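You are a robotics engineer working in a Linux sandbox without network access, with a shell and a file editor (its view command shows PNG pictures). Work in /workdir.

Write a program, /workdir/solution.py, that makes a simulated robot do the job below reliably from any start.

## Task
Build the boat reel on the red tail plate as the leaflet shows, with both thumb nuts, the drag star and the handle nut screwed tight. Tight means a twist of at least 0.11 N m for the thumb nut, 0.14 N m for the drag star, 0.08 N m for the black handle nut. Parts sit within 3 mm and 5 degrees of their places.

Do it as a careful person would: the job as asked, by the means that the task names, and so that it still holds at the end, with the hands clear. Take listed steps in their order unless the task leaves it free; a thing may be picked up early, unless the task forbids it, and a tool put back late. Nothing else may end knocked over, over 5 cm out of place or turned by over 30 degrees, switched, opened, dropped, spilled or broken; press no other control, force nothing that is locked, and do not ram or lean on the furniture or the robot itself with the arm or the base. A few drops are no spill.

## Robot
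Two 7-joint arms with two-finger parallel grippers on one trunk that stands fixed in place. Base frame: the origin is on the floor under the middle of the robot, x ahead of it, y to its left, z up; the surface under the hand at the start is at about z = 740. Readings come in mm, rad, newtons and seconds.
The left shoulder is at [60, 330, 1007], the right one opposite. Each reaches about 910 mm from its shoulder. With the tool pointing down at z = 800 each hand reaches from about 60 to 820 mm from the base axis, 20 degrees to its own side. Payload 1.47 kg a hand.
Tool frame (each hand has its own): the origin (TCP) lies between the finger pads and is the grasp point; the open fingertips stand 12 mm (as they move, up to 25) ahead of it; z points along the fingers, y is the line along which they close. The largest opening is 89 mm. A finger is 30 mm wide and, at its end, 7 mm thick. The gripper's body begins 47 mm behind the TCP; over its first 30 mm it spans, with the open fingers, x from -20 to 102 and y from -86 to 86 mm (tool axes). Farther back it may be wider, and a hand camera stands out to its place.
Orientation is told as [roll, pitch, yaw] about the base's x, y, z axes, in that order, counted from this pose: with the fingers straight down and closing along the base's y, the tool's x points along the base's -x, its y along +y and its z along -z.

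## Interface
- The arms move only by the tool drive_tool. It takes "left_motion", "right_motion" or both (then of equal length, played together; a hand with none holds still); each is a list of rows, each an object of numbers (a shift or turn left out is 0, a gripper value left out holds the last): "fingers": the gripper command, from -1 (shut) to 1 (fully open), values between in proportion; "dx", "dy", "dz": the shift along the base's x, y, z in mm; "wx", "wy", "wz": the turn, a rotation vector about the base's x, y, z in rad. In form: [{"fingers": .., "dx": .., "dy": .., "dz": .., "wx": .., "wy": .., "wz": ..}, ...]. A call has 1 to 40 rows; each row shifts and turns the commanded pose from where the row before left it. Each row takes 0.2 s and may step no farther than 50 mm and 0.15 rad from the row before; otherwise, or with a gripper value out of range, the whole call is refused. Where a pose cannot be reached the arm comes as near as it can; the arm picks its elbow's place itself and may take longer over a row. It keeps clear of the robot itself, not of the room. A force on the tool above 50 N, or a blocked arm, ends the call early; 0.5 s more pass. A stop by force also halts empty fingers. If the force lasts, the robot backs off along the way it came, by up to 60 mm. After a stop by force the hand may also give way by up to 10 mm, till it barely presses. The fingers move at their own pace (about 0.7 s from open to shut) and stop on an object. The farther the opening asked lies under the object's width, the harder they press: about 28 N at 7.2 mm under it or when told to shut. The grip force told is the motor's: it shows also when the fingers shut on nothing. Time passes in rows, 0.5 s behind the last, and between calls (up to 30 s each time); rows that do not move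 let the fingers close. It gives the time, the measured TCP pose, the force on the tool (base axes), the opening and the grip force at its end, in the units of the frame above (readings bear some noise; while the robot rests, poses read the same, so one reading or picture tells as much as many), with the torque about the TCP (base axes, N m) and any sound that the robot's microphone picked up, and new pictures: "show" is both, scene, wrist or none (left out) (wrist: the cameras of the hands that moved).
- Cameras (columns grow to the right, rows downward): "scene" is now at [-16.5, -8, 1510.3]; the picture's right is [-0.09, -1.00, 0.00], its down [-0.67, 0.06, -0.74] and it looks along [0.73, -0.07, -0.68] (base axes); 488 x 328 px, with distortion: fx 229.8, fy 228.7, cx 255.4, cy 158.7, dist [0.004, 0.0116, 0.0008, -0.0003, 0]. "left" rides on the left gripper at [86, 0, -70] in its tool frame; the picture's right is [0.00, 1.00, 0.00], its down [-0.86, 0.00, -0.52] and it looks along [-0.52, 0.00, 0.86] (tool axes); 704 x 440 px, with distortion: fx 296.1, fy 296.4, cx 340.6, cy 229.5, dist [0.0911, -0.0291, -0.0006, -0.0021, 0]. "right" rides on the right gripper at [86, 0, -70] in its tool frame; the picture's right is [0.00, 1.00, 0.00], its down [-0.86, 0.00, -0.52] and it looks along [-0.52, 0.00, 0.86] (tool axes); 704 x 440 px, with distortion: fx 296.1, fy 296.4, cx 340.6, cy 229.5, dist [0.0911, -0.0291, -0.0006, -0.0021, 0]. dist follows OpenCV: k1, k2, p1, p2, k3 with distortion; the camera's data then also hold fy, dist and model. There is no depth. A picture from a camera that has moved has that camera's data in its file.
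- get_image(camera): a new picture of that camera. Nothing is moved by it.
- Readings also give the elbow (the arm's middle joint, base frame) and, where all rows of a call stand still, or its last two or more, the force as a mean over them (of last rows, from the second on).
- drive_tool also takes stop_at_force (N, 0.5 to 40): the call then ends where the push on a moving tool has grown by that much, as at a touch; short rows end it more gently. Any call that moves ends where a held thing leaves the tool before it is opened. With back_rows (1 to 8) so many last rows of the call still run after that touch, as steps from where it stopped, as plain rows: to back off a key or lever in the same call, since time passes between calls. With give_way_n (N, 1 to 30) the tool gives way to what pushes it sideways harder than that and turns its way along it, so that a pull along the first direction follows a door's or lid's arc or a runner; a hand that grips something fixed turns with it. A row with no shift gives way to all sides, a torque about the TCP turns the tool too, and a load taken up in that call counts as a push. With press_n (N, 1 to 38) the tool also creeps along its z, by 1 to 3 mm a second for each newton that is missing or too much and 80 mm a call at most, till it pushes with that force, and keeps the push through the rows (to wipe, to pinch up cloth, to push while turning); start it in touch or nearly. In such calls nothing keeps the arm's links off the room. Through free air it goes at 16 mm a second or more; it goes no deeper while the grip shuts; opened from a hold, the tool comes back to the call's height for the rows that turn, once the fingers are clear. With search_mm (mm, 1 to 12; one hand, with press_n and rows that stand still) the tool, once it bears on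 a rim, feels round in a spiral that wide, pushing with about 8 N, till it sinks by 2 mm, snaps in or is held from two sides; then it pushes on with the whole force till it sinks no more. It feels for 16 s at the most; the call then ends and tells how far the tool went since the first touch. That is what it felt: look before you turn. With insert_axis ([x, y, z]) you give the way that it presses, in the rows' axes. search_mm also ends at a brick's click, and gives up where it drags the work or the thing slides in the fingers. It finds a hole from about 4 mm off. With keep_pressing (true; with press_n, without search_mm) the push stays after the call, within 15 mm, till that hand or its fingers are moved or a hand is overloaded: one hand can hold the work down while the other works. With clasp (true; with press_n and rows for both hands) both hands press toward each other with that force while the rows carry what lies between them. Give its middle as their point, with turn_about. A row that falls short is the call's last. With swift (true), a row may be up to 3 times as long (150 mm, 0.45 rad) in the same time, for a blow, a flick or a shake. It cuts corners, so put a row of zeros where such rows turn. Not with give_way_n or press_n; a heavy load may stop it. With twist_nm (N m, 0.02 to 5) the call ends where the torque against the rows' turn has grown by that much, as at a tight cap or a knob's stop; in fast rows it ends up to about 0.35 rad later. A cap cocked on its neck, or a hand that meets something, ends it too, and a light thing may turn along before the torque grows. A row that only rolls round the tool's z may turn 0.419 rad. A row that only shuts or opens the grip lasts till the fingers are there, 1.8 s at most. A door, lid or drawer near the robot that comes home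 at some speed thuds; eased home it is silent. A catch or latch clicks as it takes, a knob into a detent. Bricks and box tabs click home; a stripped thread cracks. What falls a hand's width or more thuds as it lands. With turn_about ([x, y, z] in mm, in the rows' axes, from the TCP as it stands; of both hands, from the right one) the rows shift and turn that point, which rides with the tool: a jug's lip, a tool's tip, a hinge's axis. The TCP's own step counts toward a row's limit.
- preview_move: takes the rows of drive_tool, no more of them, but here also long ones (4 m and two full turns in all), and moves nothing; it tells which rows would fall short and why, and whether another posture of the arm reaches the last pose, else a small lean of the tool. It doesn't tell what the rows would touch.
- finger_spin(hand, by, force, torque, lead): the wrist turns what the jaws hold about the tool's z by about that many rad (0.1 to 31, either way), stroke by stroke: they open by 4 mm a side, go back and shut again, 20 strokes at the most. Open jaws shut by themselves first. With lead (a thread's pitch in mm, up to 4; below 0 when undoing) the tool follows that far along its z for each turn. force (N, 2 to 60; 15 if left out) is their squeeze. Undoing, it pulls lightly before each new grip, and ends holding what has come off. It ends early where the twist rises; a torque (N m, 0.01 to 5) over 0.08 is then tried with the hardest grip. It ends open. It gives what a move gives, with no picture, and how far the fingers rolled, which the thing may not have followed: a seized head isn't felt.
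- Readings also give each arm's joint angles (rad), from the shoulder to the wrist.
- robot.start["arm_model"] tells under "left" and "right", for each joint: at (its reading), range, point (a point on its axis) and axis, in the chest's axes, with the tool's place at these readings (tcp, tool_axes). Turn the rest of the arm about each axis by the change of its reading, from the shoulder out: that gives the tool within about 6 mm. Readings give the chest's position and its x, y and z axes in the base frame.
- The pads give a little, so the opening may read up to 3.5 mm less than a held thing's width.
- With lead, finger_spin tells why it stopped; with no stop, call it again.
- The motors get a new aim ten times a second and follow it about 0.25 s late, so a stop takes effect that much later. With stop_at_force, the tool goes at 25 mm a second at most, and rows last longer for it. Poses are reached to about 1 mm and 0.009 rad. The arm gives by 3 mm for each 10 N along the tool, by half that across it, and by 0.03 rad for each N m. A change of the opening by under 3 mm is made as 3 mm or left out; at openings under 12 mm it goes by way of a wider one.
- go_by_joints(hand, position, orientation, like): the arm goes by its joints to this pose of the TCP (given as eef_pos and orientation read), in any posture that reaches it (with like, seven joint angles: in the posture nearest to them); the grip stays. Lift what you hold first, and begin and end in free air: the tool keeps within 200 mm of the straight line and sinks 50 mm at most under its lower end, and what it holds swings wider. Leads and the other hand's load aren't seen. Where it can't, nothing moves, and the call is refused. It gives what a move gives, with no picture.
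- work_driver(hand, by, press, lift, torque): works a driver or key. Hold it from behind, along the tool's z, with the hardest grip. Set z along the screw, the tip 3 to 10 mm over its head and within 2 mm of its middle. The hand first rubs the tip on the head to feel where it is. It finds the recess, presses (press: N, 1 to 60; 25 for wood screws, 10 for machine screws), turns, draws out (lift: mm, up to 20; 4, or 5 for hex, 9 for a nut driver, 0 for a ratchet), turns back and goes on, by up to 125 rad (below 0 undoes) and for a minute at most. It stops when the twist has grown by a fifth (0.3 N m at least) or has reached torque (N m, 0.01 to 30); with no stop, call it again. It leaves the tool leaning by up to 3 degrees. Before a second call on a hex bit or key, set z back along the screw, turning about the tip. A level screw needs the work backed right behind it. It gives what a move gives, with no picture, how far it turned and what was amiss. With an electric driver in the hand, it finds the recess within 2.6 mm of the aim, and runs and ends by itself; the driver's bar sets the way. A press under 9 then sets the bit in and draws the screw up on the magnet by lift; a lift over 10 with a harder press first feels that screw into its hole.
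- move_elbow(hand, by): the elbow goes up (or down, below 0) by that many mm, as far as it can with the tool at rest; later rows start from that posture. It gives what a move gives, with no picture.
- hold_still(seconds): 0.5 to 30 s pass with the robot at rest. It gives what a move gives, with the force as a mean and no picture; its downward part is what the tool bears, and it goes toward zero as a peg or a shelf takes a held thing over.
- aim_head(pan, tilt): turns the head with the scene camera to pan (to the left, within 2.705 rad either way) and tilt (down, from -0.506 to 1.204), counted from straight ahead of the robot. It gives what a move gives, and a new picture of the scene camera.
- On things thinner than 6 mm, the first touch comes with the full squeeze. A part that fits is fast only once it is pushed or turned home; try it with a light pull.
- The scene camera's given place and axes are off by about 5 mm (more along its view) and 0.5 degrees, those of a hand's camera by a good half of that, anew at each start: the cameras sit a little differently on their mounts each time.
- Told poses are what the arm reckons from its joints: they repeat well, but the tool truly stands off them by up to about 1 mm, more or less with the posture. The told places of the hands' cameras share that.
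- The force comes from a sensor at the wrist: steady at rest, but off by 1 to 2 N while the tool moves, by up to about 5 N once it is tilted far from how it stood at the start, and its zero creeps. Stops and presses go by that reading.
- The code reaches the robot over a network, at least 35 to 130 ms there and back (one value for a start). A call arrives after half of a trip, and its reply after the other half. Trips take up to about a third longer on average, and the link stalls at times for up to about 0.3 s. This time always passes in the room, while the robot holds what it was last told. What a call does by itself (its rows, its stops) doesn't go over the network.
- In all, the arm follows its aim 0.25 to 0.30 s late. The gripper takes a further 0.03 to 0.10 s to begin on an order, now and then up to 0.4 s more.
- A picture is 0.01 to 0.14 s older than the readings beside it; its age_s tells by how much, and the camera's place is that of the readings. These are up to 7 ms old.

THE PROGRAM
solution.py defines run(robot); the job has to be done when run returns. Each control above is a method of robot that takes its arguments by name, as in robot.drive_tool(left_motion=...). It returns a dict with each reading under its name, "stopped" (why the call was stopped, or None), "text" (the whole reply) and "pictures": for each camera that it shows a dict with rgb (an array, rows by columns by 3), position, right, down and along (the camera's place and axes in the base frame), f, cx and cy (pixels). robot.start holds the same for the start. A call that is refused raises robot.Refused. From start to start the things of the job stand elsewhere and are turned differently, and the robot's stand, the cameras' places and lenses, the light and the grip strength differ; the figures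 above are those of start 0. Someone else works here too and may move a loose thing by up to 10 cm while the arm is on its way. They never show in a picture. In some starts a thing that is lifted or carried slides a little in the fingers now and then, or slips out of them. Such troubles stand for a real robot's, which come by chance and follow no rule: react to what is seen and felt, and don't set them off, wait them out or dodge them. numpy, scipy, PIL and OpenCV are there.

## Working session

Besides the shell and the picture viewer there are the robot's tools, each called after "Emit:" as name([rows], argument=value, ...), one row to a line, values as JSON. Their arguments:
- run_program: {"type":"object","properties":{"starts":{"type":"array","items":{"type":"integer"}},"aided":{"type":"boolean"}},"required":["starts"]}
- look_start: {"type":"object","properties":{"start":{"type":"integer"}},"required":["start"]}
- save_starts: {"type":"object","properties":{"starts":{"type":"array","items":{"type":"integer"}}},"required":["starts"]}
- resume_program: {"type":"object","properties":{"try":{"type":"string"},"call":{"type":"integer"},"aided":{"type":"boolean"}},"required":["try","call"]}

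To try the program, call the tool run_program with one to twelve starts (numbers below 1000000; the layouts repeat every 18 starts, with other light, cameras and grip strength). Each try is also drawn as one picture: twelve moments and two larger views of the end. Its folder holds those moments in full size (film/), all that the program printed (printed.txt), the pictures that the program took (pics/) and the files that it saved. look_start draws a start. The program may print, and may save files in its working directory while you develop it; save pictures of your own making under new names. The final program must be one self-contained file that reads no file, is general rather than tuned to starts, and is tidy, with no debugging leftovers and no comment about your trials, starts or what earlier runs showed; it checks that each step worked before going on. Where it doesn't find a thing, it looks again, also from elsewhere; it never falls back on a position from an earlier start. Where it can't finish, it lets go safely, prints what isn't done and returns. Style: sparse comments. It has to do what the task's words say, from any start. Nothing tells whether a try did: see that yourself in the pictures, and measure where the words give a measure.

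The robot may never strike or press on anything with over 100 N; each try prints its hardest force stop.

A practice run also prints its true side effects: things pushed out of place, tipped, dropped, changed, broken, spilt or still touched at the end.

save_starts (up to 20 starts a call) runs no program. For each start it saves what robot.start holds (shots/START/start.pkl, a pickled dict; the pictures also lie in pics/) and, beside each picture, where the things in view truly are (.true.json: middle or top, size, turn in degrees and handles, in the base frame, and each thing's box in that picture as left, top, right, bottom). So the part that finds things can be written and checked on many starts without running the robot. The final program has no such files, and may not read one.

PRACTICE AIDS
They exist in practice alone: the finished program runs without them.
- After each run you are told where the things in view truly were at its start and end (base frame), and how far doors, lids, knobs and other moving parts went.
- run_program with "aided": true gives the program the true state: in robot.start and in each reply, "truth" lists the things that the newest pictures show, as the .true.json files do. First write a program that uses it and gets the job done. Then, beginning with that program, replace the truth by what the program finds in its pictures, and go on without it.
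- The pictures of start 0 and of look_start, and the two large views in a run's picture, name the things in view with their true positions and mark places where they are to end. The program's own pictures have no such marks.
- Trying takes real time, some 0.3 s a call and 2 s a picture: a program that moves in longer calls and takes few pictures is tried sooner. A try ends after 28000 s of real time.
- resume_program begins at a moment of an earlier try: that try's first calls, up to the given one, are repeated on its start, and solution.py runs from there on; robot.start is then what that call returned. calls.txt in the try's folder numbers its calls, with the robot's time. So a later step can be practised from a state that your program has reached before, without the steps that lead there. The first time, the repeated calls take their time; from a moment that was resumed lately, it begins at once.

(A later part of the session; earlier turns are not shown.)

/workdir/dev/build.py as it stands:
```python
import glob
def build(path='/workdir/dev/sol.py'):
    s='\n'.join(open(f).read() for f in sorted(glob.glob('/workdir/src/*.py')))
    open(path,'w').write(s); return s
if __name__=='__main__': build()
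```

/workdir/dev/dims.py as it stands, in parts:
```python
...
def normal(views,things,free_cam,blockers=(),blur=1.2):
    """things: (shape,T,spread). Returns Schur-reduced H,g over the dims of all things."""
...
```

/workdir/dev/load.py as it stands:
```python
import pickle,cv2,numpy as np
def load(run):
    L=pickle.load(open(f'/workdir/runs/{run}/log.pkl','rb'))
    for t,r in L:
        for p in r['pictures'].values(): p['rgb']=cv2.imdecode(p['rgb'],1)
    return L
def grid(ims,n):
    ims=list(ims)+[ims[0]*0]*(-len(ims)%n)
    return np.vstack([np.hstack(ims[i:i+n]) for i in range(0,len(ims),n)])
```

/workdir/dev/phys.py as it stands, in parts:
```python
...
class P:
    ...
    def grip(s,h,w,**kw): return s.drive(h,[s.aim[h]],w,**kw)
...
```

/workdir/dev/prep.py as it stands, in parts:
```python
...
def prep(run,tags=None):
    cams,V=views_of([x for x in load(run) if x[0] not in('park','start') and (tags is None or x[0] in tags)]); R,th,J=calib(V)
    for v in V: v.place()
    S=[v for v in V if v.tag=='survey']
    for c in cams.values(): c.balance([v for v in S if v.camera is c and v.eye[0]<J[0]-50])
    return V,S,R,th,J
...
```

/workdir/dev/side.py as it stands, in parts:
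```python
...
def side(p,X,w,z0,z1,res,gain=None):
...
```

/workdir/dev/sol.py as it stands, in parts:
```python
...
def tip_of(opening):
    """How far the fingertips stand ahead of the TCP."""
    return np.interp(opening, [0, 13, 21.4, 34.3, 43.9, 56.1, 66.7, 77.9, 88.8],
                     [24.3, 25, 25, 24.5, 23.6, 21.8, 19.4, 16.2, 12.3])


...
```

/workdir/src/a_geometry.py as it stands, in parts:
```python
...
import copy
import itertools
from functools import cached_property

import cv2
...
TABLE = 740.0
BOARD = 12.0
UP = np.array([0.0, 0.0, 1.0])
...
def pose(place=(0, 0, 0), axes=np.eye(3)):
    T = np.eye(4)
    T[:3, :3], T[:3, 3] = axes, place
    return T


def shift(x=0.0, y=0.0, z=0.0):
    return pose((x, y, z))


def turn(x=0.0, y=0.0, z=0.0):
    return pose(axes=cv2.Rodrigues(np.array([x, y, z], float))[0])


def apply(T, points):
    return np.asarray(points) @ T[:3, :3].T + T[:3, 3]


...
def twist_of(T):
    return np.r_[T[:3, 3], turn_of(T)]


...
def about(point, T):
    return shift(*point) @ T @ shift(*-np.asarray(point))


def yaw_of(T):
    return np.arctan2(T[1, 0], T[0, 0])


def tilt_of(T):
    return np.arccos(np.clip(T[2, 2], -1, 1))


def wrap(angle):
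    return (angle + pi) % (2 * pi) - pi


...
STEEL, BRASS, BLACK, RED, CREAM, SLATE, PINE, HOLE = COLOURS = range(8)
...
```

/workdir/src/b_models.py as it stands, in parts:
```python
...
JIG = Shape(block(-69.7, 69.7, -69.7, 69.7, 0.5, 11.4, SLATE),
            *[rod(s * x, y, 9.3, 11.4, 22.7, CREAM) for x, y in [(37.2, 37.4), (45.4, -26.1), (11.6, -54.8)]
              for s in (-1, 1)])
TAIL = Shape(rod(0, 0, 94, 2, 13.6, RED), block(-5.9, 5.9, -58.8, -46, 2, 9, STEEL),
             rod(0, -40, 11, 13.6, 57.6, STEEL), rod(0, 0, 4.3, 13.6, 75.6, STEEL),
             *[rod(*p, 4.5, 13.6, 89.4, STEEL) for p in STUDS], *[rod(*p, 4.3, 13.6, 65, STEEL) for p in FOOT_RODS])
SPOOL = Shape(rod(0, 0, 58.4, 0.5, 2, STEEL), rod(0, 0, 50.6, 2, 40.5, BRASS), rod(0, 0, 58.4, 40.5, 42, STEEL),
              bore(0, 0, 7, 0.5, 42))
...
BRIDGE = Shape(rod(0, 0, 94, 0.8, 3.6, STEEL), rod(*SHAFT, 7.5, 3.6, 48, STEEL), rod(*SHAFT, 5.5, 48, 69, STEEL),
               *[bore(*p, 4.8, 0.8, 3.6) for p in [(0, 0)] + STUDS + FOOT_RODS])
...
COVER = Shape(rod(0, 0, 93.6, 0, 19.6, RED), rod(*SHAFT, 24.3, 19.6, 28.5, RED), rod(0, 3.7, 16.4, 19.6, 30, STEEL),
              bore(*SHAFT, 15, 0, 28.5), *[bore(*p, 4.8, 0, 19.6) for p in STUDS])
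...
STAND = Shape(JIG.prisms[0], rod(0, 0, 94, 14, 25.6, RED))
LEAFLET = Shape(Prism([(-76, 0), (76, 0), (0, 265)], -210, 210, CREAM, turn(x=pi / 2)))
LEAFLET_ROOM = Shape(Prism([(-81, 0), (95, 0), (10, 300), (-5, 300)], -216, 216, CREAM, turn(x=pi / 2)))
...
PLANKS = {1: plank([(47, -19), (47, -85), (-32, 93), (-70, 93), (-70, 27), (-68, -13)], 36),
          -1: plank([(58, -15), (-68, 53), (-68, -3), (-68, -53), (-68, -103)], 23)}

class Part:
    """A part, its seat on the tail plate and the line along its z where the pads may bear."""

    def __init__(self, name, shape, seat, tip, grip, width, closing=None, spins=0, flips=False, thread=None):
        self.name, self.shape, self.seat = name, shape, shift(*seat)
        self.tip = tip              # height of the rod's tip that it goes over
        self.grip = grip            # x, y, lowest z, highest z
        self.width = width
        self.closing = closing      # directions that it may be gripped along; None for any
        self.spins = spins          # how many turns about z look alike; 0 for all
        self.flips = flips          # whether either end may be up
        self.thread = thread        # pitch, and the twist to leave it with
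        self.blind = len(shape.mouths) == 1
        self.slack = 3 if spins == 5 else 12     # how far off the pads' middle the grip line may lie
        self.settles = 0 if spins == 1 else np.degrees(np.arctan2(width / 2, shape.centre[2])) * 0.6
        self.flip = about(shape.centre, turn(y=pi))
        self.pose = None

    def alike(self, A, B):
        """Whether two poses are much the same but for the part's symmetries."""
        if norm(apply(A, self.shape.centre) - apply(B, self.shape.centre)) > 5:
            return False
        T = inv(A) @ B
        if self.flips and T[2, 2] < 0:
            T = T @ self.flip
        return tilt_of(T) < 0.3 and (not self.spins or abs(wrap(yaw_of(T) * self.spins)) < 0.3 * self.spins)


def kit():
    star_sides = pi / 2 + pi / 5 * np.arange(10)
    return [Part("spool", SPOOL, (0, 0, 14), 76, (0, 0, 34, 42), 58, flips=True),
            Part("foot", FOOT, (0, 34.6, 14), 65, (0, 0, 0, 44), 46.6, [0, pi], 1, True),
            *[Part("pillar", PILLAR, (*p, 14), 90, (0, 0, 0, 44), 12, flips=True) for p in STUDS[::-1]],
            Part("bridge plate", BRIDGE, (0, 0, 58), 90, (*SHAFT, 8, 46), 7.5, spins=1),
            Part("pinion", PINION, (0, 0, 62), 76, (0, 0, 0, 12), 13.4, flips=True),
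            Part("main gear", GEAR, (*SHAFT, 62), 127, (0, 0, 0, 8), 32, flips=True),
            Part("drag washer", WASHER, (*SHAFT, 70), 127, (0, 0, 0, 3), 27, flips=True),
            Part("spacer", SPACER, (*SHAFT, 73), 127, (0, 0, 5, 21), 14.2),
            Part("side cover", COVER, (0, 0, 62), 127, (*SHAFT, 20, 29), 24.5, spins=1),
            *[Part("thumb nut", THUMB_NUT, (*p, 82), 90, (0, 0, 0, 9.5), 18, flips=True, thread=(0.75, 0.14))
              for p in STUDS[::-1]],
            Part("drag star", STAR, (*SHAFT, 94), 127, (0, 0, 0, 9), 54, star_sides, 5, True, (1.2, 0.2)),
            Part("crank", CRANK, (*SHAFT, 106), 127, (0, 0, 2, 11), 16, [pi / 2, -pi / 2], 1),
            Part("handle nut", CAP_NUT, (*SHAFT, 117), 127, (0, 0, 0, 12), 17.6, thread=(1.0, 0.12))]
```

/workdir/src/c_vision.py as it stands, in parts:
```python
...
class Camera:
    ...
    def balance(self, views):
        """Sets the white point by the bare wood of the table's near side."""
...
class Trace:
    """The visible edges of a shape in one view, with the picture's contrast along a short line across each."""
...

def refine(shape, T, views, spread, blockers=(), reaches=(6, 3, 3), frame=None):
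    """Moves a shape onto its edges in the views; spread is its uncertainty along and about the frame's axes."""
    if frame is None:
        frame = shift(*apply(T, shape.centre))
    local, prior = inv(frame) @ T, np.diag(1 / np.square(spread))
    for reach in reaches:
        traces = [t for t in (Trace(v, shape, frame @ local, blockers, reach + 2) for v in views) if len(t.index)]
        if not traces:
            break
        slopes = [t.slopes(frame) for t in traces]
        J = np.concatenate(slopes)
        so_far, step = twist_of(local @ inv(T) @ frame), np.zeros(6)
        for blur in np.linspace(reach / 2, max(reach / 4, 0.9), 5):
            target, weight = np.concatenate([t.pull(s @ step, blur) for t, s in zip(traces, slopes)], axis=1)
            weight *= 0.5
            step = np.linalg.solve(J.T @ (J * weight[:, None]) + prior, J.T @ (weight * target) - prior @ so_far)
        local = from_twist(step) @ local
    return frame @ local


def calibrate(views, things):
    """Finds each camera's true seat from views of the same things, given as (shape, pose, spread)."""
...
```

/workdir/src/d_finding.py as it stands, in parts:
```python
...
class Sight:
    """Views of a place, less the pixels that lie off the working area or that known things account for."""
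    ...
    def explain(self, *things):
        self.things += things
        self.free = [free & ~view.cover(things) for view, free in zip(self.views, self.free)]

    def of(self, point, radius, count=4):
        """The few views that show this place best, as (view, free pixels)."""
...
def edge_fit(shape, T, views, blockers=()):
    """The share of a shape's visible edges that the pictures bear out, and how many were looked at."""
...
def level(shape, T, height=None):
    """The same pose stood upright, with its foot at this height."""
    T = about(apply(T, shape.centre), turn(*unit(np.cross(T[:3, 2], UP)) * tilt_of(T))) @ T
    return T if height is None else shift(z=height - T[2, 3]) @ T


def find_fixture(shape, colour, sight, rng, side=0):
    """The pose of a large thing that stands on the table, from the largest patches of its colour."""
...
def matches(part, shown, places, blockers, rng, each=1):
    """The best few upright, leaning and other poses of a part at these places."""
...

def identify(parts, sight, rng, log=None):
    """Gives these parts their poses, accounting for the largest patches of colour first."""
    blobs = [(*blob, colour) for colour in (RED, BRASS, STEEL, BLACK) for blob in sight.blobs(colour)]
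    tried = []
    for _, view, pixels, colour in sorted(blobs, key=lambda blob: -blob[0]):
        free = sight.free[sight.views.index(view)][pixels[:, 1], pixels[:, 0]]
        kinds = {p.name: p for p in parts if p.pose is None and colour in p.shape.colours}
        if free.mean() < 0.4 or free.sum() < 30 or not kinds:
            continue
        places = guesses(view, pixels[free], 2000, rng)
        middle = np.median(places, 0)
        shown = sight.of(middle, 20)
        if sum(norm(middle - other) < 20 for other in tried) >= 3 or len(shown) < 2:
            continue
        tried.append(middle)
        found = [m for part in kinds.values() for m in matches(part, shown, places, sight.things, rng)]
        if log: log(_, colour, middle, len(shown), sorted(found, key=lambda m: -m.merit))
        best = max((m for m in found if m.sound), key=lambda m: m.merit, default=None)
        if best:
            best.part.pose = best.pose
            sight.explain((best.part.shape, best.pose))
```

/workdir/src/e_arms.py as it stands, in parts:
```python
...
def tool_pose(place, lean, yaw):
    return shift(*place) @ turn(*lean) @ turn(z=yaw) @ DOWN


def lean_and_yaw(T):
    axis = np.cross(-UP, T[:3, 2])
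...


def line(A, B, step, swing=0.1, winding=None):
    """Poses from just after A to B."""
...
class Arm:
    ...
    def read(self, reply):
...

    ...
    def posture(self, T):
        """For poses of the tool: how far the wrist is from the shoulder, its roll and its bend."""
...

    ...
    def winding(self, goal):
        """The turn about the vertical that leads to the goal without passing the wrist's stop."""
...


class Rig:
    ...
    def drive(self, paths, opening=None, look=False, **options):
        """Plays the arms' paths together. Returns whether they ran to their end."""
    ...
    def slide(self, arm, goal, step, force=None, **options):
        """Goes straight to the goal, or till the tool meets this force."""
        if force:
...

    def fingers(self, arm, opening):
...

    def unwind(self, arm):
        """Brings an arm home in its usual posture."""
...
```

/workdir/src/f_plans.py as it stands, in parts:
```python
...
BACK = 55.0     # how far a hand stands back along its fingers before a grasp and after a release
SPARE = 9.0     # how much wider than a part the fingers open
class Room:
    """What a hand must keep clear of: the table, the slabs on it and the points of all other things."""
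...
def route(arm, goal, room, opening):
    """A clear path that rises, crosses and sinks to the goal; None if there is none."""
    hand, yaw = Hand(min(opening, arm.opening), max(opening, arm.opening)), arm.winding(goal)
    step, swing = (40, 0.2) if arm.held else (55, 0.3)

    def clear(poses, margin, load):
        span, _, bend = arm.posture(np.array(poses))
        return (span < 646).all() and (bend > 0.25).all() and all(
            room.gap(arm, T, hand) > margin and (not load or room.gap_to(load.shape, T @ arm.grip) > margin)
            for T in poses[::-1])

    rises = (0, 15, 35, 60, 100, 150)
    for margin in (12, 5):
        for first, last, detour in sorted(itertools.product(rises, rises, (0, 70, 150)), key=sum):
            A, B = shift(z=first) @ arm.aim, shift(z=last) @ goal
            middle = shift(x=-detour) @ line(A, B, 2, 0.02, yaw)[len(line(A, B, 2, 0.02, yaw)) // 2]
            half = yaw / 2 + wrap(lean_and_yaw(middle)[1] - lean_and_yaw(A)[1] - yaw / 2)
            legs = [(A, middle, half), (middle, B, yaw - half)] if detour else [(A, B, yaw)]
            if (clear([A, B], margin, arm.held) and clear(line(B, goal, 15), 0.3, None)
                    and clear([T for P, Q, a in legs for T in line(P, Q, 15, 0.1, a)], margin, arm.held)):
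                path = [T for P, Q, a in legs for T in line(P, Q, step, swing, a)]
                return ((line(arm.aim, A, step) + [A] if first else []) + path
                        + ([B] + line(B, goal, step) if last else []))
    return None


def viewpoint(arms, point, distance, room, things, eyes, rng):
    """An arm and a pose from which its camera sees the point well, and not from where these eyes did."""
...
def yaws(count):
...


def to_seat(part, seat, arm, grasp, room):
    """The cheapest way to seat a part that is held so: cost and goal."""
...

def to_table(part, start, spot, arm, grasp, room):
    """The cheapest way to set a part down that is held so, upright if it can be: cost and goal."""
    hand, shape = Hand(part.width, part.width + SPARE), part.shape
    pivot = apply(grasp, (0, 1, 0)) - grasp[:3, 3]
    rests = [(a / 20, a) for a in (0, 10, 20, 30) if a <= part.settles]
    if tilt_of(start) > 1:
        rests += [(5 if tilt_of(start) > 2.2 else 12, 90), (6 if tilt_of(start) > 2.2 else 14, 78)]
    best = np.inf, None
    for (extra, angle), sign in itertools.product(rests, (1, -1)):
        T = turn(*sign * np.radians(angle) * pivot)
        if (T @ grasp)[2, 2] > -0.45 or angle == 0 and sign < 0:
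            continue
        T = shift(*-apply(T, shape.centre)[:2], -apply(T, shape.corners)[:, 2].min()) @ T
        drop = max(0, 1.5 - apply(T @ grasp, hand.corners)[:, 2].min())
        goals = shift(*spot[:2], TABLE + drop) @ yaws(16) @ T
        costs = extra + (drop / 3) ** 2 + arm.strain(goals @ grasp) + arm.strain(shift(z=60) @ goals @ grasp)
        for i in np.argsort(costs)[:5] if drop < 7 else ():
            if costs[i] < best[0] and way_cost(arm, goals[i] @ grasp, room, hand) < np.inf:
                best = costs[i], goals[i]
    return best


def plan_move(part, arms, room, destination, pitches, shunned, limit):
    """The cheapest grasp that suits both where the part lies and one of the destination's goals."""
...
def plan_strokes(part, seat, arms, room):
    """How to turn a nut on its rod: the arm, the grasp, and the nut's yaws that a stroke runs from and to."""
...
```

```bash
cd /workdir; python3 - <<'E'
import re
def sub(f,a,b,n=1):
    s=open(f).read(); assert a in s,(f,a); open(f,'w').write(s.replace(a,b) if n==0 else s.replace(a,b,n))
# refine with riders
sub('src/c_vision.py','''def refine(shape, T, views, spread, blockers=(), reaches=(6, 3, 3), frame=None):
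    """Moves a shape onto its edges in the views; spread is its uncertainty along and about the frame's axes."""''','''def refine(shape, T, views, spread, blockers=(), reaches=(6, 3, 3), frame=None, riders=()):
    """Moves a shape and its riders onto their edges; spread is the uncertainty along and about the frame's axes."""''')
sub('src/c_vision.py','''        traces = [t for t in (Trace(v, shape, frame @ local, blockers, reach + 2) for v in views) if len(t.index)]
''','''        group = [(s, frame @ local @ inv(T) @ P) for s, P in [(shape, T), *riders]]
        traces = [Trace(view, *thing, [*blockers, *group[:i], *group[i + 1:]], reach + 2)
                  for view in views for i, thing in enumerate(group)]
        traces = [trace for trace in traces if len(trace.index)]
''')
sub('src/d_finding.py','def identify(parts, sight, rng, log=None):','def identify(parts, sight, rng):')
sub('src/d_finding.py','''        if log: log(_, colour, middle, len(shown), sorted(found, key=lambda m: -m.merit))
''','')
sub('src/b_models.py','''self.thread = thread        # pitch, and the twist to leave it with''','''self.thread = thread''')
sub('src/b_models.py','thread=(0.75, 0.14))','thread=Thread(0.75, 4.7, 0.11, 0.14))')
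sub('src/b_models.py','5, True, (1.2, 0.2))','5, True,\n                 Thread(1.2, 7.5, 0.14, 0.2))')
sub('src/b_models.py','thread=(1.0, 0.12))','thread=Thread(1.0, 8.5, 0.08, 0.12))')
sub('src/b_models.py','''class Part:''','''Thread = namedtuple("Thread", "pitch travel least twist")     # least: the twist asked for; twist: the one aimed at


class Part:''')
sub('src/a_geometry.py','import itertools\n','import itertools\nfrom collections import namedtuple\n')
sub('src/f_plans.py','''            if (clear([A, B], margin, arm.held) and clear''','''            if low and min(lowest(A), lowest(B)) < TABLE + 62:
                continue
            if (clear([A, B], margin, arm.held) and clear''')
sub('src/f_plans.py','''    rises = (0, 15, 35, 60, 100, 150)
    for margin in (12, 5):
''','''    def lowest(T):
        load = [apply(T @ arm.grip, arm.held.shape.corners)] if arm.held else []
        return np.concatenate([apply(T, hand.corners), *load])[:, 2].min()

    rises = (0, 15, 35, 60, 100, 150)
    for margin, low in ((12, norm((goal - arm.aim)[:2, 3]) > 20), (5, False)):
''')
E
cat > src/g_bench.py <<'E'

# ---------------------------------------------------------------- the bench

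class Stuck(Exception):
    """A step can't be done."""


class Bench(Rig):
    """The robot with what it knows of the table: it finds the things and moves its hands among them."""

    def __init__(self, robot):
        super().__init__(robot)
        self.rng = np.random.default_rng(0)
        self.parts, self.built = kit(), []
        self.jig = self.tail = self.leaflet = self.busy = None
        self.planks, self.area = [], ([330, -540], [900, 540])

    def things(self, but=None):
        return [(JIG, self.jig), (TAIL, self.tail), (LEAFLET_ROOM, self.leaflet),
                *[(p.shape, p.pose) for p in self.parts if p is not but and p.pose is not None]]

    def blockers(self, but=None):
        return self.things(but) + self.planks

    def room(self, but=None):
        jig, *things = self.things(but)
        room = Room([jig, *self.planks], things)
        if not self.planks:
            room.heights[:] = 95
        return room

    def choice(self):
        """The arms, each with the cost of bringing it in."""
        return [(arm, 0.7 * (arm is not self.busy)) for arm in self.arms]

    # ------------------------------------------------------------ moving

    def go(self, arm, goal, opening=None, look=False):
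        """Takes a hand to the goal through free air, with the other out of the way. Returns whether it got there."""
        if self.busy is not arm:
            self.retire()
        self.busy = arm
        for attempt in range(3):
            path = route(arm, goal, self.room(), opening or arm.opening)
            if path and self.fly({arm: path}, opening, look):
                error = twist_of(inv(goal) @ arm.tool)
                if norm(error[:3]) < 3 and norm(error[3:]) < 0.03:
                    return True
            if arm.held and abs(arm.opening - arm.held.width) > 4:
                break
            if attempt == 1 or not path:
                self.retire()
                self.busy = arm
        return False

    def retire(self):
        """Sends the working arm home."""
        arm, self.busy = self.busy, None
        if arm:
            path = route(arm, arm.home, self.room(), arm.opening)
            self.fly({arm: path or line(arm.aim, shift(-30, 0, 100) @ arm.aim, 30)})
            if not path or abs(arm.joints[2]) > 0.9 or norm((arm.tool - arm.home)[:3, 3]) > 5:
                self.unwind(arm)

    def view(self, point, distance, views, arms=None, but=None):
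        """Adds a view of this point from a new side."""
        eyes = [view.eye for view in views]
        for _ in range(3):
            arm, T = viewpoint(arms or self.choice(), point, distance, self.room(), self.blockers(but), eyes, self.rng)
            if arm and self.go(arm, T, 89, look=True):
                return views.extend(self.views)
            eyes += [apply(T, EYE)] if arm else []
            distance += 30

    # ------------------------------------------------------------ finding

    def sweep(self, rows, aside=0):
        """Views of the table from above, by both hands, from rows given as the cameras' x and lean."""
        self.retire()
        views = []
        for i, (x, lean) in enumerate(rows):
            for ys in [(420, 80), (250, 250), (80, 420)][::1 if i % 2 == 0 else -1]:
                paths = {}
                for arm, y in zip(self.arms, ys):
                    T = tool_pose((0, 0, 0), (0, -lean, 0), pi)
                    T = shift(*[x, arm.side * y + aside, 1000] - apply(T, EYE)) @ T
                    paths[arm] = line(arm.aim, T, 55, 0.3, arm.winding(T))
                self.fly(paths, 13, look=True)
                views += self.views
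        return views

    def clear_hands(self):
        self.fly({arm: line(arm.aim, shift(-60, 0, 40) @ arm.aim, 55) for arm in self.arms})
        self.fly({arm: line(arm.aim, arm.home, 55, 0.3, arm.winding(arm.home)) for arm in self.arms}, 89)
        for arm in self.arms:
            if abs(arm.joints[2]) > 0.9:
                self.unwind(arm)

    def survey(self):
        """Finds the jig, the leaflet, the boards and the parts, and sets the cameras right on the way."""
        for arm in self.arms:
            self.unwind(arm)
        for aside in (0, 45, -45):
            views = self.sweep(NEAR_ROWS, aside)
            for arm in self.arms:
                arm.camera.balance([view for view in views[:6] if view.camera is arm.camera])
            stand = find_fixture(STAND, SLATE, Sight(views, self.area), self.rng)
            if stand is not None:
                views += self.sweep([(stand[0, 3] + 115, 0.5)], aside)
            self.clear_hands()
            if stand is not None and self.find_fixtures(stand, views):
                return identify(self.parts, Sight(views, self.area, self.things()), self.rng)
        raise Stuck("the jig with the tail plate, its boards and the leaflet can't be found")

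    def find_fixtures(self, stand, views):
        place = stand[:3, 3]
        self.area, self.planks = (place[:2] - [345, 620], place[:2] + [330, 620]), []
        near = [view for view, _ in Sight(views, self.area).of(place, 70, 6)]
        self.jig = max((stand @ T for T in yaws(4)), key=lambda T: edge_fit(JIG, T, near)[0])
        self.tail = self.jig @ shift(z=BOARD)
        self.leaflet = find_fixture(LEAFLET, CREAM, Sight(views, self.area, self.things()[:2]), self.rng)
        if self.leaflet is None:
            return False
        close = []
        for arm in self.arms:
            own = []
            for _ in range(4):
                self.view(place + 40 * UP, 180, own, [(arm, 0)], TAIL)
            close += own
        self.jig, self.tail = calibrate(close, [(JIG, self.jig, [3, 3, 0.3, 0.003, 0.003, 0.02]),
                                                (TAIL, self.tail, [3, 3, 0.3, 0.003, 0.003, 0.03])])
        for view in views:
            view.place()
        if edge_fit(TAIL, self.tail, close, [(JIG, self.jig)])[0] < 0.4:
            return False
        sight = Sight(views, self.area, self.things())
        self.planks = [(shape, find_fixture(shape, PINE, sight, self.rng, side)) for side, shape in PLANKS.items()]
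        return all(T is not None for _, T in self.planks)

    def find(self, part):
        """Makes sure of a loose part's pose, searching the whole table again where it has to."""
        for aside in (45, -45, 20, -20, 0):
            if part.pose is None:
                views = self.sweep([*NEAR_ROWS, (self.jig[0, 3] + 115, 0.5)], aside)
                self.clear_hands()
                loose = [p for p in self.parts if p not in self.built]
                for p in loose:
                    p.pose = None
                identify(loose, Sight(views, self.area, self.things()), self.rng)
            if part.pose is not None and self.inspect(part):
                return
        raise Stuck(f"the {part.name} can't be found")

    def inspect(self, part):
        """Looks closely at where a part should lie. Where it isn't there, looks for it in the same pictures."""
        middle, views = apply(part.pose, part.shape.centre), []
        for count in range(1, 5):
            self.view(middle, 130 + part.shape.radius, views, but=part)
            if count < 2:
                continue
            shown = Sight(views, self.area, self.things(part)).of(middle, part.shape.radius)
            places = middle + self.rng.normal(size=(2400, 3)) * 4
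            found = matches(part, shown, places, self.blockers(part), self.rng, 2) if len(shown) > 1 else []
            best = next((match for match in found if match.sound), None)
            if best and (count > 2 or best.upright and not part.blind):
                part.pose = best.pose
                return True
            if not best and len(shown) > 2:
                break
        part.pose = None
        self.update(views)
        return False

    def update(self, views):
        """Forgets the loose parts that these views speak against, and looks in them for all that are missing."""
        loose = [p for p in self.parts if p not in self.built]
        for part in loose:
            if part.pose is not None and self.absent(part, views):
                part.pose = None
        identify(loose, Sight(views, self.area, self.things()), self.rng)

    def absent(self, part, views):
        T = refine(part.shape, part.pose, views, [2, 2, 0.5, 0.01, 0.01, 0.03], self.blockers(part), (4,))
        share, count = edge_fit(part.shape, T, views, self.blockers(part))
        return share < 0.3 and count > 15

    def refit_reel(self, views, load=()):
        """Follows the tail plate, which has some play in the jig."""
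        riders = [(p.shape, p.pose) for p in self.built if p.shape in (SPOOL, BRIDGE, COVER)]
        others = [(p.shape, p.pose) for p in self.built if p.shape not in (SPOOL, BRIDGE, COVER)]
        back = level(TAIL, self.tail, self.jig[2, 3] + BOARD) @ inv(self.tail)
        T = refine(TAIL, back @ self.tail, views, [1, 1, 0.5, 0.001, 0.001, 0.012], [(JIG, self.jig), *others, *load],
                   (5, 3), riders=[(shape, back @ P) for shape, P in riders])
        for part in self.built:
            part.pose = T @ inv(self.tail) @ part.pose
        self.tail = T

    def free_spot(self, part):
        """A place on the table that both hands reach, with room round it."""
        spots = np.mgrid[390:500:15, -200:201:20, TABLE:TABLE + 1].reshape(3, -1).T
        cloud = self.room(part).cloud[::3, :2]
        gaps = np.array([norm(cloud - spot[:2], axis=1).min() for spot in spots])
        return spots[np.argmax(np.minimum(gaps, 60 + part.shape.radius) - 0.1 * norm(spots[:, :2] - [450, 0], axis=1))]
E
cat > src/h_job.py <<'E'

# ---------------------------------------------------------------- the job

class Job(Bench):
    def build(self):
        if not self.planks:
            self.survey()
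        for part in self.parts[len(self.built):]:
            self.fit(part)

    def fit(self, part):
        shunned, placed = [], False
        for _ in range(9):
            if not placed:
                self.find(part)
            plan, placed = self.plan(part, shunned), False
            if not self.pick(part, plan):
                shunned.append(plan.start @ plan.grasp)
            elif plan.parks:
                self.set_down(plan.arm, plan.goal)
            elif not self.insert(plan.arm, inv(self.tail) @ plan.goal):
                shunned.append(plan.start @ plan.grasp)
                self.put_aside(plan.arm)
            elif part.thread:
                self.screw(part, plan.arm)
                return self.built.append(part)
            else:
                self.release(plan.arm)
                height = self.height_on_rod(part)
                if height is not None and abs(height) < 2:
                    return self.built.append(part)
                placed = height is not None
        raise Stuck(f"the {part.name} won't go into its place")

    # ------------------------------------------------------------ picking and placing

    def plan(self, part, shunned):
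        """The best way straight to the part's seat or, if that is much worse, to a spot where it stands better."""
        room, seat, spot = self.room(part), self.tail @ part.seat, self.free_spot(part)
        at_seat, at_spot = room.near(seat[:3, 3], 330), room.near(spot, 330)
        steepest = 25 if part.thread else 60
        direct = plan_move(part, self.choice(), room, lambda arm, _, grasp: to_seat(part, seat, arm, grasp, at_seat),
                           np.radians(np.arange(-steepest, steepest + 1, 5)), shunned, 25)
        if direct and (direct.cost < 9 or tilt_of(part.pose) < 0.1 and norm(part.pose[:3, 3] - spot) < 80):
            return direct
        staged = plan_move(part, self.choice(), room, lambda *grip: to_table(part, spot, *grip, at_spot),
                           np.radians(np.arange(-180, 180, 6)), shunned, direct.cost - 7 if direct else 35)
        if staged:
            staged.parks = True
        elif not direct:
            raise Stuck(f"there is no way to grasp the {part.name}")
        return staged or direct

    def pick(self, part, plan):
        """Grasps and lifts the part. Returns whether it is held."""
        arm, opening = plan.arm, part.width + SPARE + 3
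        if not self.go(arm, plan.start @ plan.grasp @ shift(z=-BACK), opening, look=True):
            return False
        blockers = self.blockers(part)
        start = refine(part.shape, plan.start, self.views, [1, 1, 0.3, 1e-4, 1e-4, 0.01 if part.spins else 1e-4],
                       blockers, (4, 3))
        share, count = edge_fit(part.shape, start, self.views, blockers)
        if share < 0.35 and count > 15:
            return False
        goal = start @ plan.grasp
        if self.slide(arm, goal @ shift(z=-22), 5, 5):
            self.slide(arm, goal, 2.5, 4)
        error = (inv(arm.tool) @ goal)[:3, 3]
        if norm(error) < 3:
            self.fingers(arm, 0)
            if abs(arm.opening - part.width) < 3.5:
                arm.held, arm.grip, part.pose = part, shift(error[0], 0, error[2]) @ inv(plan.grasp), None
                self.slide(arm, shift(z=35) @ arm.aim, 5)
                return self.holding(arm)
            self.fingers(arm, max(opening, arm.opening + 6))
        self.slide(arm, goal @ shift(z=-BACK), 10)
        return False

    def holding(self, arm):
        """Whether the load is still there; if not, it is to be looked for under the hand."""
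        part = arm.held
        if part and abs(arm.opening - part.width) > 4:
            T = arm.tool @ arm.grip
            part.pose, arm.held = shift(z=TABLE + 15 - apply(T, part.shape.centre)[2]) @ T, None
            self.slide(arm, shift(z=30) @ arm.aim, 10)
        return arm.held is not None

    def release(self, arm):
        part, arm.held = arm.held, None
        part.pose = arm.tool @ arm.grip
        self.fingers(arm, part.width + SPARE)
        self.slide(arm, arm.aim @ shift(z=-BACK), 7, look=True)

    def set_down(self, arm, goal):
        if self.go(arm, shift(z=25) @ goal @ inv(arm.grip), look=True):
            self.refit_grip(arm)
            self.slide(arm, shift(z=25) @ goal @ inv(arm.grip), 5)
            self.slide(arm, shift(z=-1) @ goal @ inv(arm.grip), 2, 3)
            if self.holding(arm):
                self.release(arm)
        elif self.holding(arm):
            self.slide(arm, shift(z=TABLE - arm.aim[2, 3]) @ arm.aim, 4, 3)
            self.release(arm)

    def put_aside(self, arm):
        if self.holding(arm):
            part, spot = arm.held, self.free_spot(arm.held)
            goal = to_table(part, spot, arm, arm.tool @ arm.grip, inv(arm.grip), self.room())[1]
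            self.set_down(arm, shift(*spot) if goal is None else goal)

    def refit_grip(self, arm, touched=False):
        """Sees how the load sits between the fingers, where it may have slid."""
        part, T = arm.held, arm.tool @ arm.grip
        closing = arm.grip[1, :3]
        frame = T @ shift(*part.grip[:2], np.mean(part.grip[2:])) @ turn(z=np.arctan2(-closing[0], closing[1]))
        spread = [1.5, 0.3, 0.3 if touched else 0.7, 0.004, 0.015, 0.02 if part.spins else 1e-4]
        best = -np.inf, T
        for slid, tipped in [(0, 0), *itertools.product((0, 3, 6), (0, -0.12, 0.12))][:1 if best[0] > 0 else None]:
            start = frame @ shift(z=-slid) @ turn(y=tipped) @ inv(frame) @ T
            P = refine(part.shape, start, self.views, spread, (), (6, 3, 3), frame)
            share = edge_fit(part.shape, P, self.views)[0] - 0.1 * (best[0] > -np.inf)
            best = max(best, (share, P), key=lambda option: option[0])
            spread[4] = 0.06
            if best[0] > 0.6:
                break
        arm.grip = inv(arm.tool) @ best[1]

    # ------------------------------------------------------------ seating

    def insert(self, arm, local):
        """Slides the load down its rods to this pose in the tail's frame. Returns whether it is on them."""
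        part = arm.held
        tip, end = part.tip - local[2, 3], part.thread.travel if part.thread else 0

        def tool(height, nudge=(0, 0)):
            return shift(*nudge, height) @ self.tail @ local @ inv(arm.grip)

        if not self.go(arm, tool(tip + 8), look=True):
            return False
        height = tip + 4
        for trial in range(18):
            if not self.holding(arm):
                return False
            if trial in (0, 1, 2, 9):
                self.refit_grip(arm)
                self.refit_reel(self.views, [(part.shape, arm.tool @ arm.grip)])
            k = max(trial - 1, 0)
            nudge = 0.9 * np.sqrt(k) * np.array([np.cos(2.4 * k), np.sin(2.4 * k)])
            self.slide(arm, tool(height, nudge), 3)
            if self.slide(arm, tool(max(height - 10, end - 3), nudge), 1, 3.5) and height - 10 > end - 3:
                self.slide(arm, tool(end - 2, nudge), 2.5, 4)
            height = (inv(self.tail @ local) @ arm.tool @ arm.grip)[2, 3]
            if height < end + 1.7 or trial > 7 and height < tip - 8 and part.spins != 1 and not part.thread:
                return self.holding(arm)
            height += 3.5
            self.slide(arm, shift(z=3.5) @ arm.aim, 2, look=trial in (0, 1, 8))
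        self.slide(arm, tool(tip + 15), 4)
        return False

    def height_on_rod(self, part):
        """How far above its seat the pictures show a part; None if they don't show it on its rods."""
        views, blockers = list(self.views), self.blockers(part)
        seat = self.tail @ part.seat
        seat = seat @ turn(z=yaw_of(inv(seat) @ part.pose) * (part.spins != 1))
        for _ in range(3):
            options = []
            for height in np.arange(0, (inv(seat) @ part.pose)[2, 3] + 4, 3):
                T = refine(part.shape, shift(z=height) @ seat, views, [0.4, 0.4, 1, 0.01, 0.01, 0.01], blockers, (3,))
                options.append((edge_fit(part.shape, T, views, blockers)[0] + 0.1 * (height == 0), T))
            share, T = max(options, key=lambda option: option[0])
            height = (inv(seat) @ T)[2, 3]
            if share > 0.55 and (abs(height) < 2 or len(views) > 2):
                part.pose = shift(z=height * (abs(height) >= 2)) @ seat
                return height
            self.view(apply(seat, part.shape.centre), 150, views, but=part)
        part.pose = None
        self.update(views)
        return None

    # ------------------------------------------------------------ screwing

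    def stroke(self, arm, axis, angle, step, sink=0, **options):
        """Turns the hand clockwise about an upright axis. Returns the angle that it went."""
        start, before, count = arm.aim, arm.tool, int(abs(angle) / step) + 1
        path = [shift(z=-sink * u) @ about(axis, turn(z=-angle * u)) @ start for u in np.arange(1, count + 1) / count]
        self.drive({arm: path + path[-1:]}, swift=step > 0.14, **options)
        return angle / 2 + wrap(yaw_of(before @ inv(arm.tool)) - angle / 2)

    def screw(self, part, arm):
        """Runs a nut down its thread, stroke by stroke, and tightens it."""
        thread, seat = part.thread, self.tail @ part.seat
        turned = self.stroke(arm, (arm.tool @ arm.grip)[:3, 3], 1.6, 0.13, 0.5)
        part.pose, arm.held = shift(z=thread.travel) @ seat @ turn(z=yaw_of(inv(seat) @ arm.tool @ arm.grip)), None
        self.fingers(arm, part.width + SPARE)
        self.slide(arm, shift(z=part.tip - part.seat[2, 3] + 5) @ arm.aim, 6)
        strokes = plan_strokes(part, seat, self.choice(), self.room(part).near(seat[:3, 3], 330))
        if not strokes:
            raise Stuck(f"there is no room to turn the {part.name}")
        arm, grasp, first, last = strokes
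        pace = 2 * pi / len(part.closing) if part.spins else 0.01
        yaw = first - (first - yaw_of(inv(seat) @ part.pose)) % pace
        turns, notch = 2 * pi * thread.travel / thread.pitch, thread.pitch / (2 * pi)

        def tool(yaw, lift=0):
            return shift(*axis[:2], seat[2, 3] + max(turns - turned, 0) * notch + lift) @ turn(z=yaw + yaw_of(seat)) @ grasp

        axis = seat[:3, 3].copy()
        if not self.go(arm, tool(yaw, part.tip - part.seat[2, 3] + 10), part.width + SPARE, look=True):
            raise Stuck(f"the {part.name} is out of reach")
        self.refit_reel(self.views, [(part.shape, part.pose)])
        axis = (self.tail @ part.seat)[:3, 3]
        self.slide(arm, tool(yaw, 12), 4, 5)
        self.slide(arm, tool(yaw), 2, 4)
        twist, firm = thread.least + 0.01, 0
        while turned < turns + 5 * pi:
            force = arm.force
            self.fingers(arm, 0)
            if abs(arm.opening - part.width) > 3.5:
                raise Stuck(f"the {part.name} isn't on its thread")
            axis[:2] += np.clip(0.08 * (arm.force - force)[:2], -0.5, 0.5)
            slow = turned + yaw - last > turns - pi or firm
            angle = self.stroke(arm, axis, yaw - last, 0.05 if slow else 0.28, (yaw - last) * notch * (turned < turns),
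                                twist_nm=twist if slow else 0.07)
            stopped, force = bool(self.stopped), arm.force
            turned, yaw = turned + angle, yaw - angle
            self.fingers(arm, part.width + SPARE)
            axis[:2] += np.clip(0.05 * (force - arm.force)[:2], -0.5, 0.5)
            if stopped and not slow:
                firm = 1
            elif stopped and angle < 0.35:
                if twist == thread.twist:
                    break
                twist, firm = thread.twist, 2
            elif twist == thread.twist:
                firm += angle
                if firm > 7:
                    break
            back = (first - yaw) // pace * pace
            arm.aim = tool(yaw)
            self.stroke(arm, axis, -back, 0.36)
            yaw += back
        self.slide(arm, shift(z=part.tip - part.seat[2, 3] + 20) @ arm.aim, 6, look=True)
        part.pose = self.tail @ part.seat @ turn(z=yaw)
        if twist != thread.twist:
            raise Stuck(f"the {part.name} doesn't get tight")

    def finish(self):
        for arm in self.arms:
            self.put_aside(arm)
        self.retire()


def run(robot):
    job = Job(robot)
    try:
        job.build()
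        print("The reel is built.")
    except (Stuck, robot.Refused) as reason:
        print(f"Stopped: {reason}. Not fitted:", ", ".join(p.name for p in job.parts if p not in job.built))
    job.finish()
E
python3 - <<'E'
def sub(f,a,b,n=1):
    s=open(f).read(); assert a in s,(f,a); open(f,'w').write(s.replace(a,b,n))
sub('/workdir/src/f_plans.py','def to_table(part, start, spot, arm, grasp, room):','def to_table(part, spot, arm, start, grasp, room):')
sub('/workdir/src/g_bench.py','''class Stuck(Exception):''','''NEAR_ROWS = [(540, 0), (600, 0.35), (660, 0.5)]


class Stuck(Exception):''')
E
cat > /tmp/p1.py <<'E'
# cache scenes from the logged surveys for offline planner tests
import sys,time,pickle; sys.path.insert(0,'/workdir/dev')
from prep import *
rng=np.random.default_rng(0); out={}
for run in RUNS:
    V,S,R,th,J=prep(run,('survey','reel')); area=(J[:2]+[-345,-620],J[:2]+[330,620])
    s=Sight(S,area,[t[:2] for t in th]); pl={side:find_fixture(PLANKS[side],PINE,s,rng,side) for side in (1,-1)}
    T=find_fixture(LEAFLET,CREAM,s,rng); s.explain((LEAFLET_ROOM,T)); K=kit(); identify(K,s,rng)
    out[run]=dict(jig=th[0][1],tail=th[1][1],leaflet=T,planks=pl,poses=[p.pose for p in K])
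pickle.dump(out,open('/workdir/dev/scenes.pkl','wb'))
E
time python3 /tmp/p1.py
```

```text
real	2m19.249s
user	4m14.434s
sys	0m0.953s
```

```bash
cd /workdir; wc -l src/*.py; ls -la dev/scenes.pkl; cat > dev/scene.py <<'E'
import sys,time,pickle; sys.path.insert(0,'/workdir/dev')
from data import *
SC=pickle.load(open('/workdir/dev/scenes.pkl','rb'))
class Fake:
    start=pickle.load(open('/workdir/shots/0/start.pkl','rb'))
def job_of(run):
    s=SC[run]; j=Job(Fake()); j.jig,j.tail,j.leaflet=s['jig'],s['tail'],s['leaflet']; j.planks=[(PLANKS[k],T) for k,T in s['planks'].items()]
    j.area=(j.jig[:2,3]-[345,620],j.jig[:2,3]+[330,620])
    for p,T in zip(j.parts,s['poses']): p.pose=T
    for a in j.arms: a.aim=a.tool=a.home; a.joints=np.array([-0.23,0.2,0,1.8,0,1.2,-0.2])
    return j
def desc(arm,T):
    l,y=lean_and_yaw(T); sp,ro,be=arm.posture(T); return '[%s ln%.0f sp%.0f ro%.1f]'%(' '.join('%.0f'%v for v in T[:3,3]),np.degrees(norm(l)),sp,ro)
E
cat > /tmp/p2.py <<'E'
import sys; sys.path.insert(0,'/workdir/dev')
from scene import *
for run in (sys.argv[1:] or SC):
    j=job_of(run); print(run,j.jig[:2,3].round())
    for p in j.parts:
        seat=j.tail@p.seat
        for k in range(3):
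            if p.pose is None: print('  missing',p.name); break
            t=time.time()
            try: P=j.plan(p,[])
            except Stuck as e: print('  STUCK',e,p.pose[:3,3].round(),np.degrees(tilt_of(p.pose)).round()); break
            j.busy=P.arm
            print('  %-12s t%.0f %s %s c%.1f %.1fs'%(p.name,np.degrees(tilt_of(p.pose)),P.arm.name[0],'PARK' if P.parks else '',P.cost,time.time()-t),desc(P.arm,P.start@P.grasp),desc(P.arm,P.goal@P.grasp),'drop %.0f'%(P.goal-seat)[2,3] if not P.parks else 'tilt %.0f'%np.degrees(tilt_of(P.goal)), 'tipz %.1f'%apply(P.grasp,(0,0,tip_of(p.width)))[2])
            if not P.parks: break
            T=P.goal; p.pose=level(p.shape,T,TABLE) if tilt_of(T)<0.6 else T
        if p.thread:
            t=time.time(); S=plan_strokes(p,seat,j.choice(),j.room(p).near(seat[:3,3],330))
            print('      strokes',S and (S[0].name,'%.0f deg'%np.degrees(S[2]-S[3]),desc(S[0],seat@turn(z=S[2])@S[1]),'tipz %.1f'%apply(S[1],(0,0,tip_of(p.width)))[2]),'%.1fs'%(time.time()-t))
        p.pose=seat; j.built.append(p)
E
ls shots | head -3; timeout 550 python3 /tmp/p2.py 007_start1
```

```text
  208 src/a_geometry.py
   95 src/b_models.py
  207 src/c_vision.py
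  226 src/d_finding.py
  165 src/e_arms.py
  251 src/f_plans.py
  206 src/g_bench.py
  260 src/h_job.py
 1618 total
-rw-r--r-- 1 agent agent 32416 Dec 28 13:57 dev/scenes.pkl
0
1
10
007_start1 [590. -50.]Traceback (most recent call last):
  File "/tmp/p2.py", line 10, in <module>
    try: P=j.plan(p,[])
           ~~~~~~^^^^^^
  File "/workdir/dev/sol.py", line 1407, in plan
    direct = plan_move(part, self.choice(), room, lambda arm, _, grasp: to_seat(part, seat, arm, grasp, at_seat),
                       np.radians(np.arange(-steepest, steepest + 1, 5)), shunned, 25)
  File "/workdir/dev/sol.py", line 1102, in plan_move
    starts = [part.pose] + [part.pose @ part.flip] * (part.flips and tilt_of(part.pose) > 1)
                           ~~~~~~~~~~~~~~~~~~~~~~~~^~~~~~~~~~~~~~~~~~~~~~~~~~~~~~~~~~~~~~~~~
TypeError: can't multiply sequence by non-int of type 'numpy.bool'
```

```bash
cd /workdir; cat > dev/ed.py <<'E'
import glob
def sub(key,a,b):
    f=glob.glob('/workdir/src/%s_*.py'%key)[0]; s=open(f).read(); assert s.count(a)==1,(f,s.count(a),a); open(f,'w').write(s.replace(a,b))
E
python3 - <<'E'
import sys; sys.path.insert(0,'/workdir/dev')
from ed import sub
sub('f','starts = [part.pose] + [part.pose @ part.flip] * (part.flips and tilt_of(part.pose) > 1)','starts = [part.pose, part.pose @ part.flip] if part.flips and tilt_of(part.pose) > 1 else [part.pose]')
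E
timeout 550 python3 /tmp/p2.py 007_start1
```

```text
007_start1 [590. -50.]
  spool        t0 l  c2.4 25.5s [748 265 797 ln0 sp616 ro-0.2] [590 -50 826 ln0 sp580 ro-0.4] drop 3 tipz 36.0
  foot         t89 r PARK c3.2 6.0s [454 256 771 ln47 sp563 ro-1.8] [405 -45 785 ln42 sp556 ro0.1] tilt 0 tipz 28.0
  foot         t0 r  c0.7 0.4s [390 -60 796 ln0 sp352 ro0.1] [590 -13 822 ln0 sp545 ro-2.1] drop 0 tipz 33.0
  pillar       t0 r  c0.1 13.8s [471 188 773 ln5 sp588 ro1.4] [637 -50 799 ln5 sp587 ro-0.4] drop 0 tipz 8.0
  pillar       t0 l  c0.7 13.8s [698 140 785 ln5 sp580 ro-1.1] [543 -50 799 ln5 sp523 ro0.7] drop 0 tipz 8.0
  bridge plate t0 l  c-0.5 1.1s [655 246 796 ln0 sp526 ro-0.9] [590 -73 846 ln0 sp596 ro-0.4] drop 0 tipz 11.0
  pinion       t0 l  c0.2 1.3s [483 -6 768 ln0 sp465 ro0.9] [590 -50 842 ln0 sp582 ro-0.9] drop 0 tipz 3.0
  main gear    t0 l  c0.8 1.2s [553 69 780 ln0 sp482 ro-1.0] [590 -73 842 ln0 sp596 ro-0.7] drop 0 tipz 3.0
  drag washer  t0 l  c1.9 7.4s [533 -193 781 ln5 sp608 ro-0.0] [590 -71 851 ln5 sp578 ro-0.7] drop 7 tipz -3.0
  spacer       t0 r  c0.3 0.4s [654 -485 771 ln0 sp538 ro-0.0] [590 -73 856 ln0 sp522 ro0.1] drop 0 tipz 5.5
  side cover   t0 r  c0.8 1.6s [645 -246 799 ln0 sp517 ro0.9] [587 -78 861 ln0 sp518 ro0.6] drop 0 tipz 22.0
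  thumb nut    t0 r  c2.5 0.8s [337 -346 769 ln5 sp224 ro-0.0] [629 -51 863 ln5 sp582 ro0.8] drop 0 tipz 4.0
      strokes ('right', '180 deg', '[627 -44 860 ln0 sp568 ro1.4]', 'tipz 1.0') 25.0s
  thumb nut    t0 r  c0.6 0.6s [557 -262 780 ln0 sp426 ro-0.4] [549 -53 862 ln0 sp497 ro0.5] drop 0 tipz 3.0
      strokes ('right', '120 deg', '[548 -52 861 ln0 sp496 ro0.0]', 'tipz 2.0') 25.4s
  drag star    t0 r  c0.5 0.2s [566 -324 777 ln0 sp430 ro-0.0] [590 -73 871 ln0 sp525 ro0.8] drop 0 tipz 3.0
      strokes ('right', '225 deg', '[590 -73 869 ln0 sp524 ro1.6]', 'tipz 1.0') 1.1s
  crank        t0 r  c-0.1 0.1s [655 -396 780 ln0 sp523 ro0.1] [590 -73 886 ln0 sp528 ro-0.4] drop 0 tipz 3.0
  handle nut   t0 r  c2.4 0.6s [494 -363 770 ln15 sp426 ro0.1] [589 -75 899 ln15 sp585 ro0.5] drop 0 tipz 6.0
      strokes ('right', '225 deg', '[590 -73 897 ln0 sp531 ro1.6]', 'tipz 3.0') 2.9s
```

```bash
cd /workdir; export OMP_NUM_THREADS=1 OPENBLAS_NUM_THREADS=1; timeout 550 python3 -m cProfile -s cumtime /tmp/p2.py 007_start1 2>&1 | grep -v '^  [a-z]' | head -40 | cut -c1-150
```

```text
007_start1 [590. -50.]
      strokes ('right', '180 deg', '[627 -44 860 ln0 sp568 ro1.4]', 'tipz 1.0') 25.2s
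      strokes ('right', '120 deg', '[548 -52 861 ln0 sp496 ro0.0]', 'tipz 2.0') 28.7s
      strokes ('right', '225 deg', '[590 -73 869 ln0 sp524 ro1.6]', 'tipz 1.0') 1.1s
      strokes ('right', '225 deg', '[590 -73 897 ln0 sp531 ro1.6]', 'tipz 3.0') 3.3s
         24859857 function calls (24842835 primitive calls) in 141.171 seconds

   Ordered by: cumulative time

   ncalls  tottime  percall  cumtime  percall filename:lineno(function)
    383/1    0.003    0.000  141.171  141.171 {built-in method builtins.exec}
        1    0.002    0.002  141.171  141.171 p2.py:1(<module>)
   198585    6.928    0.000  120.659    0.001 sol.py:935(gap)
   211098   70.337    0.000  106.917    0.001 sol.py:785(gap)
       16    0.131    0.008   81.678    5.105 sol.py:1402(plan)
       17    3.259    0.192   80.733    4.749 sol.py:1098(plan_move)
   123117    0.216    0.000   64.087    0.001 sol.py:1034(way_cost)
     1915    0.011    0.000   62.137    0.032 sol.py:1407(<lambda>)
     1915    0.694    0.000   62.125    0.032 sol.py:1054(to_seat)
        4    0.191    0.048   58.386   14.596 sol.py:1138(plan_strokes)
   211098    0.111    0.000   28.527    0.000 einsumfunc.py:1057(einsum)
   211098   28.416    0.000   28.416    0.000 {built-in method numpy._core._multiarray_umath.c_einsum}
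    13895    0.713    0.000    6.091    0.000 sol.py:830(strain)
   199205    2.849    0.000    5.872    0.000 sol.py:931(above_ground)
   211919    4.587    0.000    5.867    0.000 _index_tricks_impl.py:344(__getitem__)
   954079    5.152    0.000    5.152    0.000 {method 'reduce' of 'numpy.ufunc' objects}
    13931    0.501    0.000    5.070    0.000 sol.py:822(posture)
    24956    1.920    0.000    4.666    0.000 sol.py:808(wrist)
   218114    0.960    0.000    3.862    0.000 _linalg.py:2623(norm)
   548449    0.554    0.000    2.629    0.000 fromnumeric.py:2241(clip)
   753130    0.414    0.000    2.475    0.000 fromnumeric.py:51(_wrapfunc)
   625988    0.318    0.000    2.130    0.000 {method 'min' of 'numpy.ndarray' objects}
   138835    0.575    0.000    1.999    0.000 sol.py:70(unit)
   625988    0.181    0.000    1.812    0.000 _methods.py:45(_amin)
   236451    1.522    0.000    1.563    0.000 sol.py:34(apply)
   504564    0.220    0.000    1.529    0.000 {method 'clip' of 'numpy.ndarray' objects}
      623    0.002    0.000    1.430    0.002 sol.py:1411(<lambda>)
      623    0.061    0.000    1.429    0.002 sol.py:1076(to_table)
   549069    1.403    0.000    1.403    0.000 _methods.py:98(_clip)
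  1192916    1.089    0.000    1.089    0.000 {built-in method builtins.abs}
```

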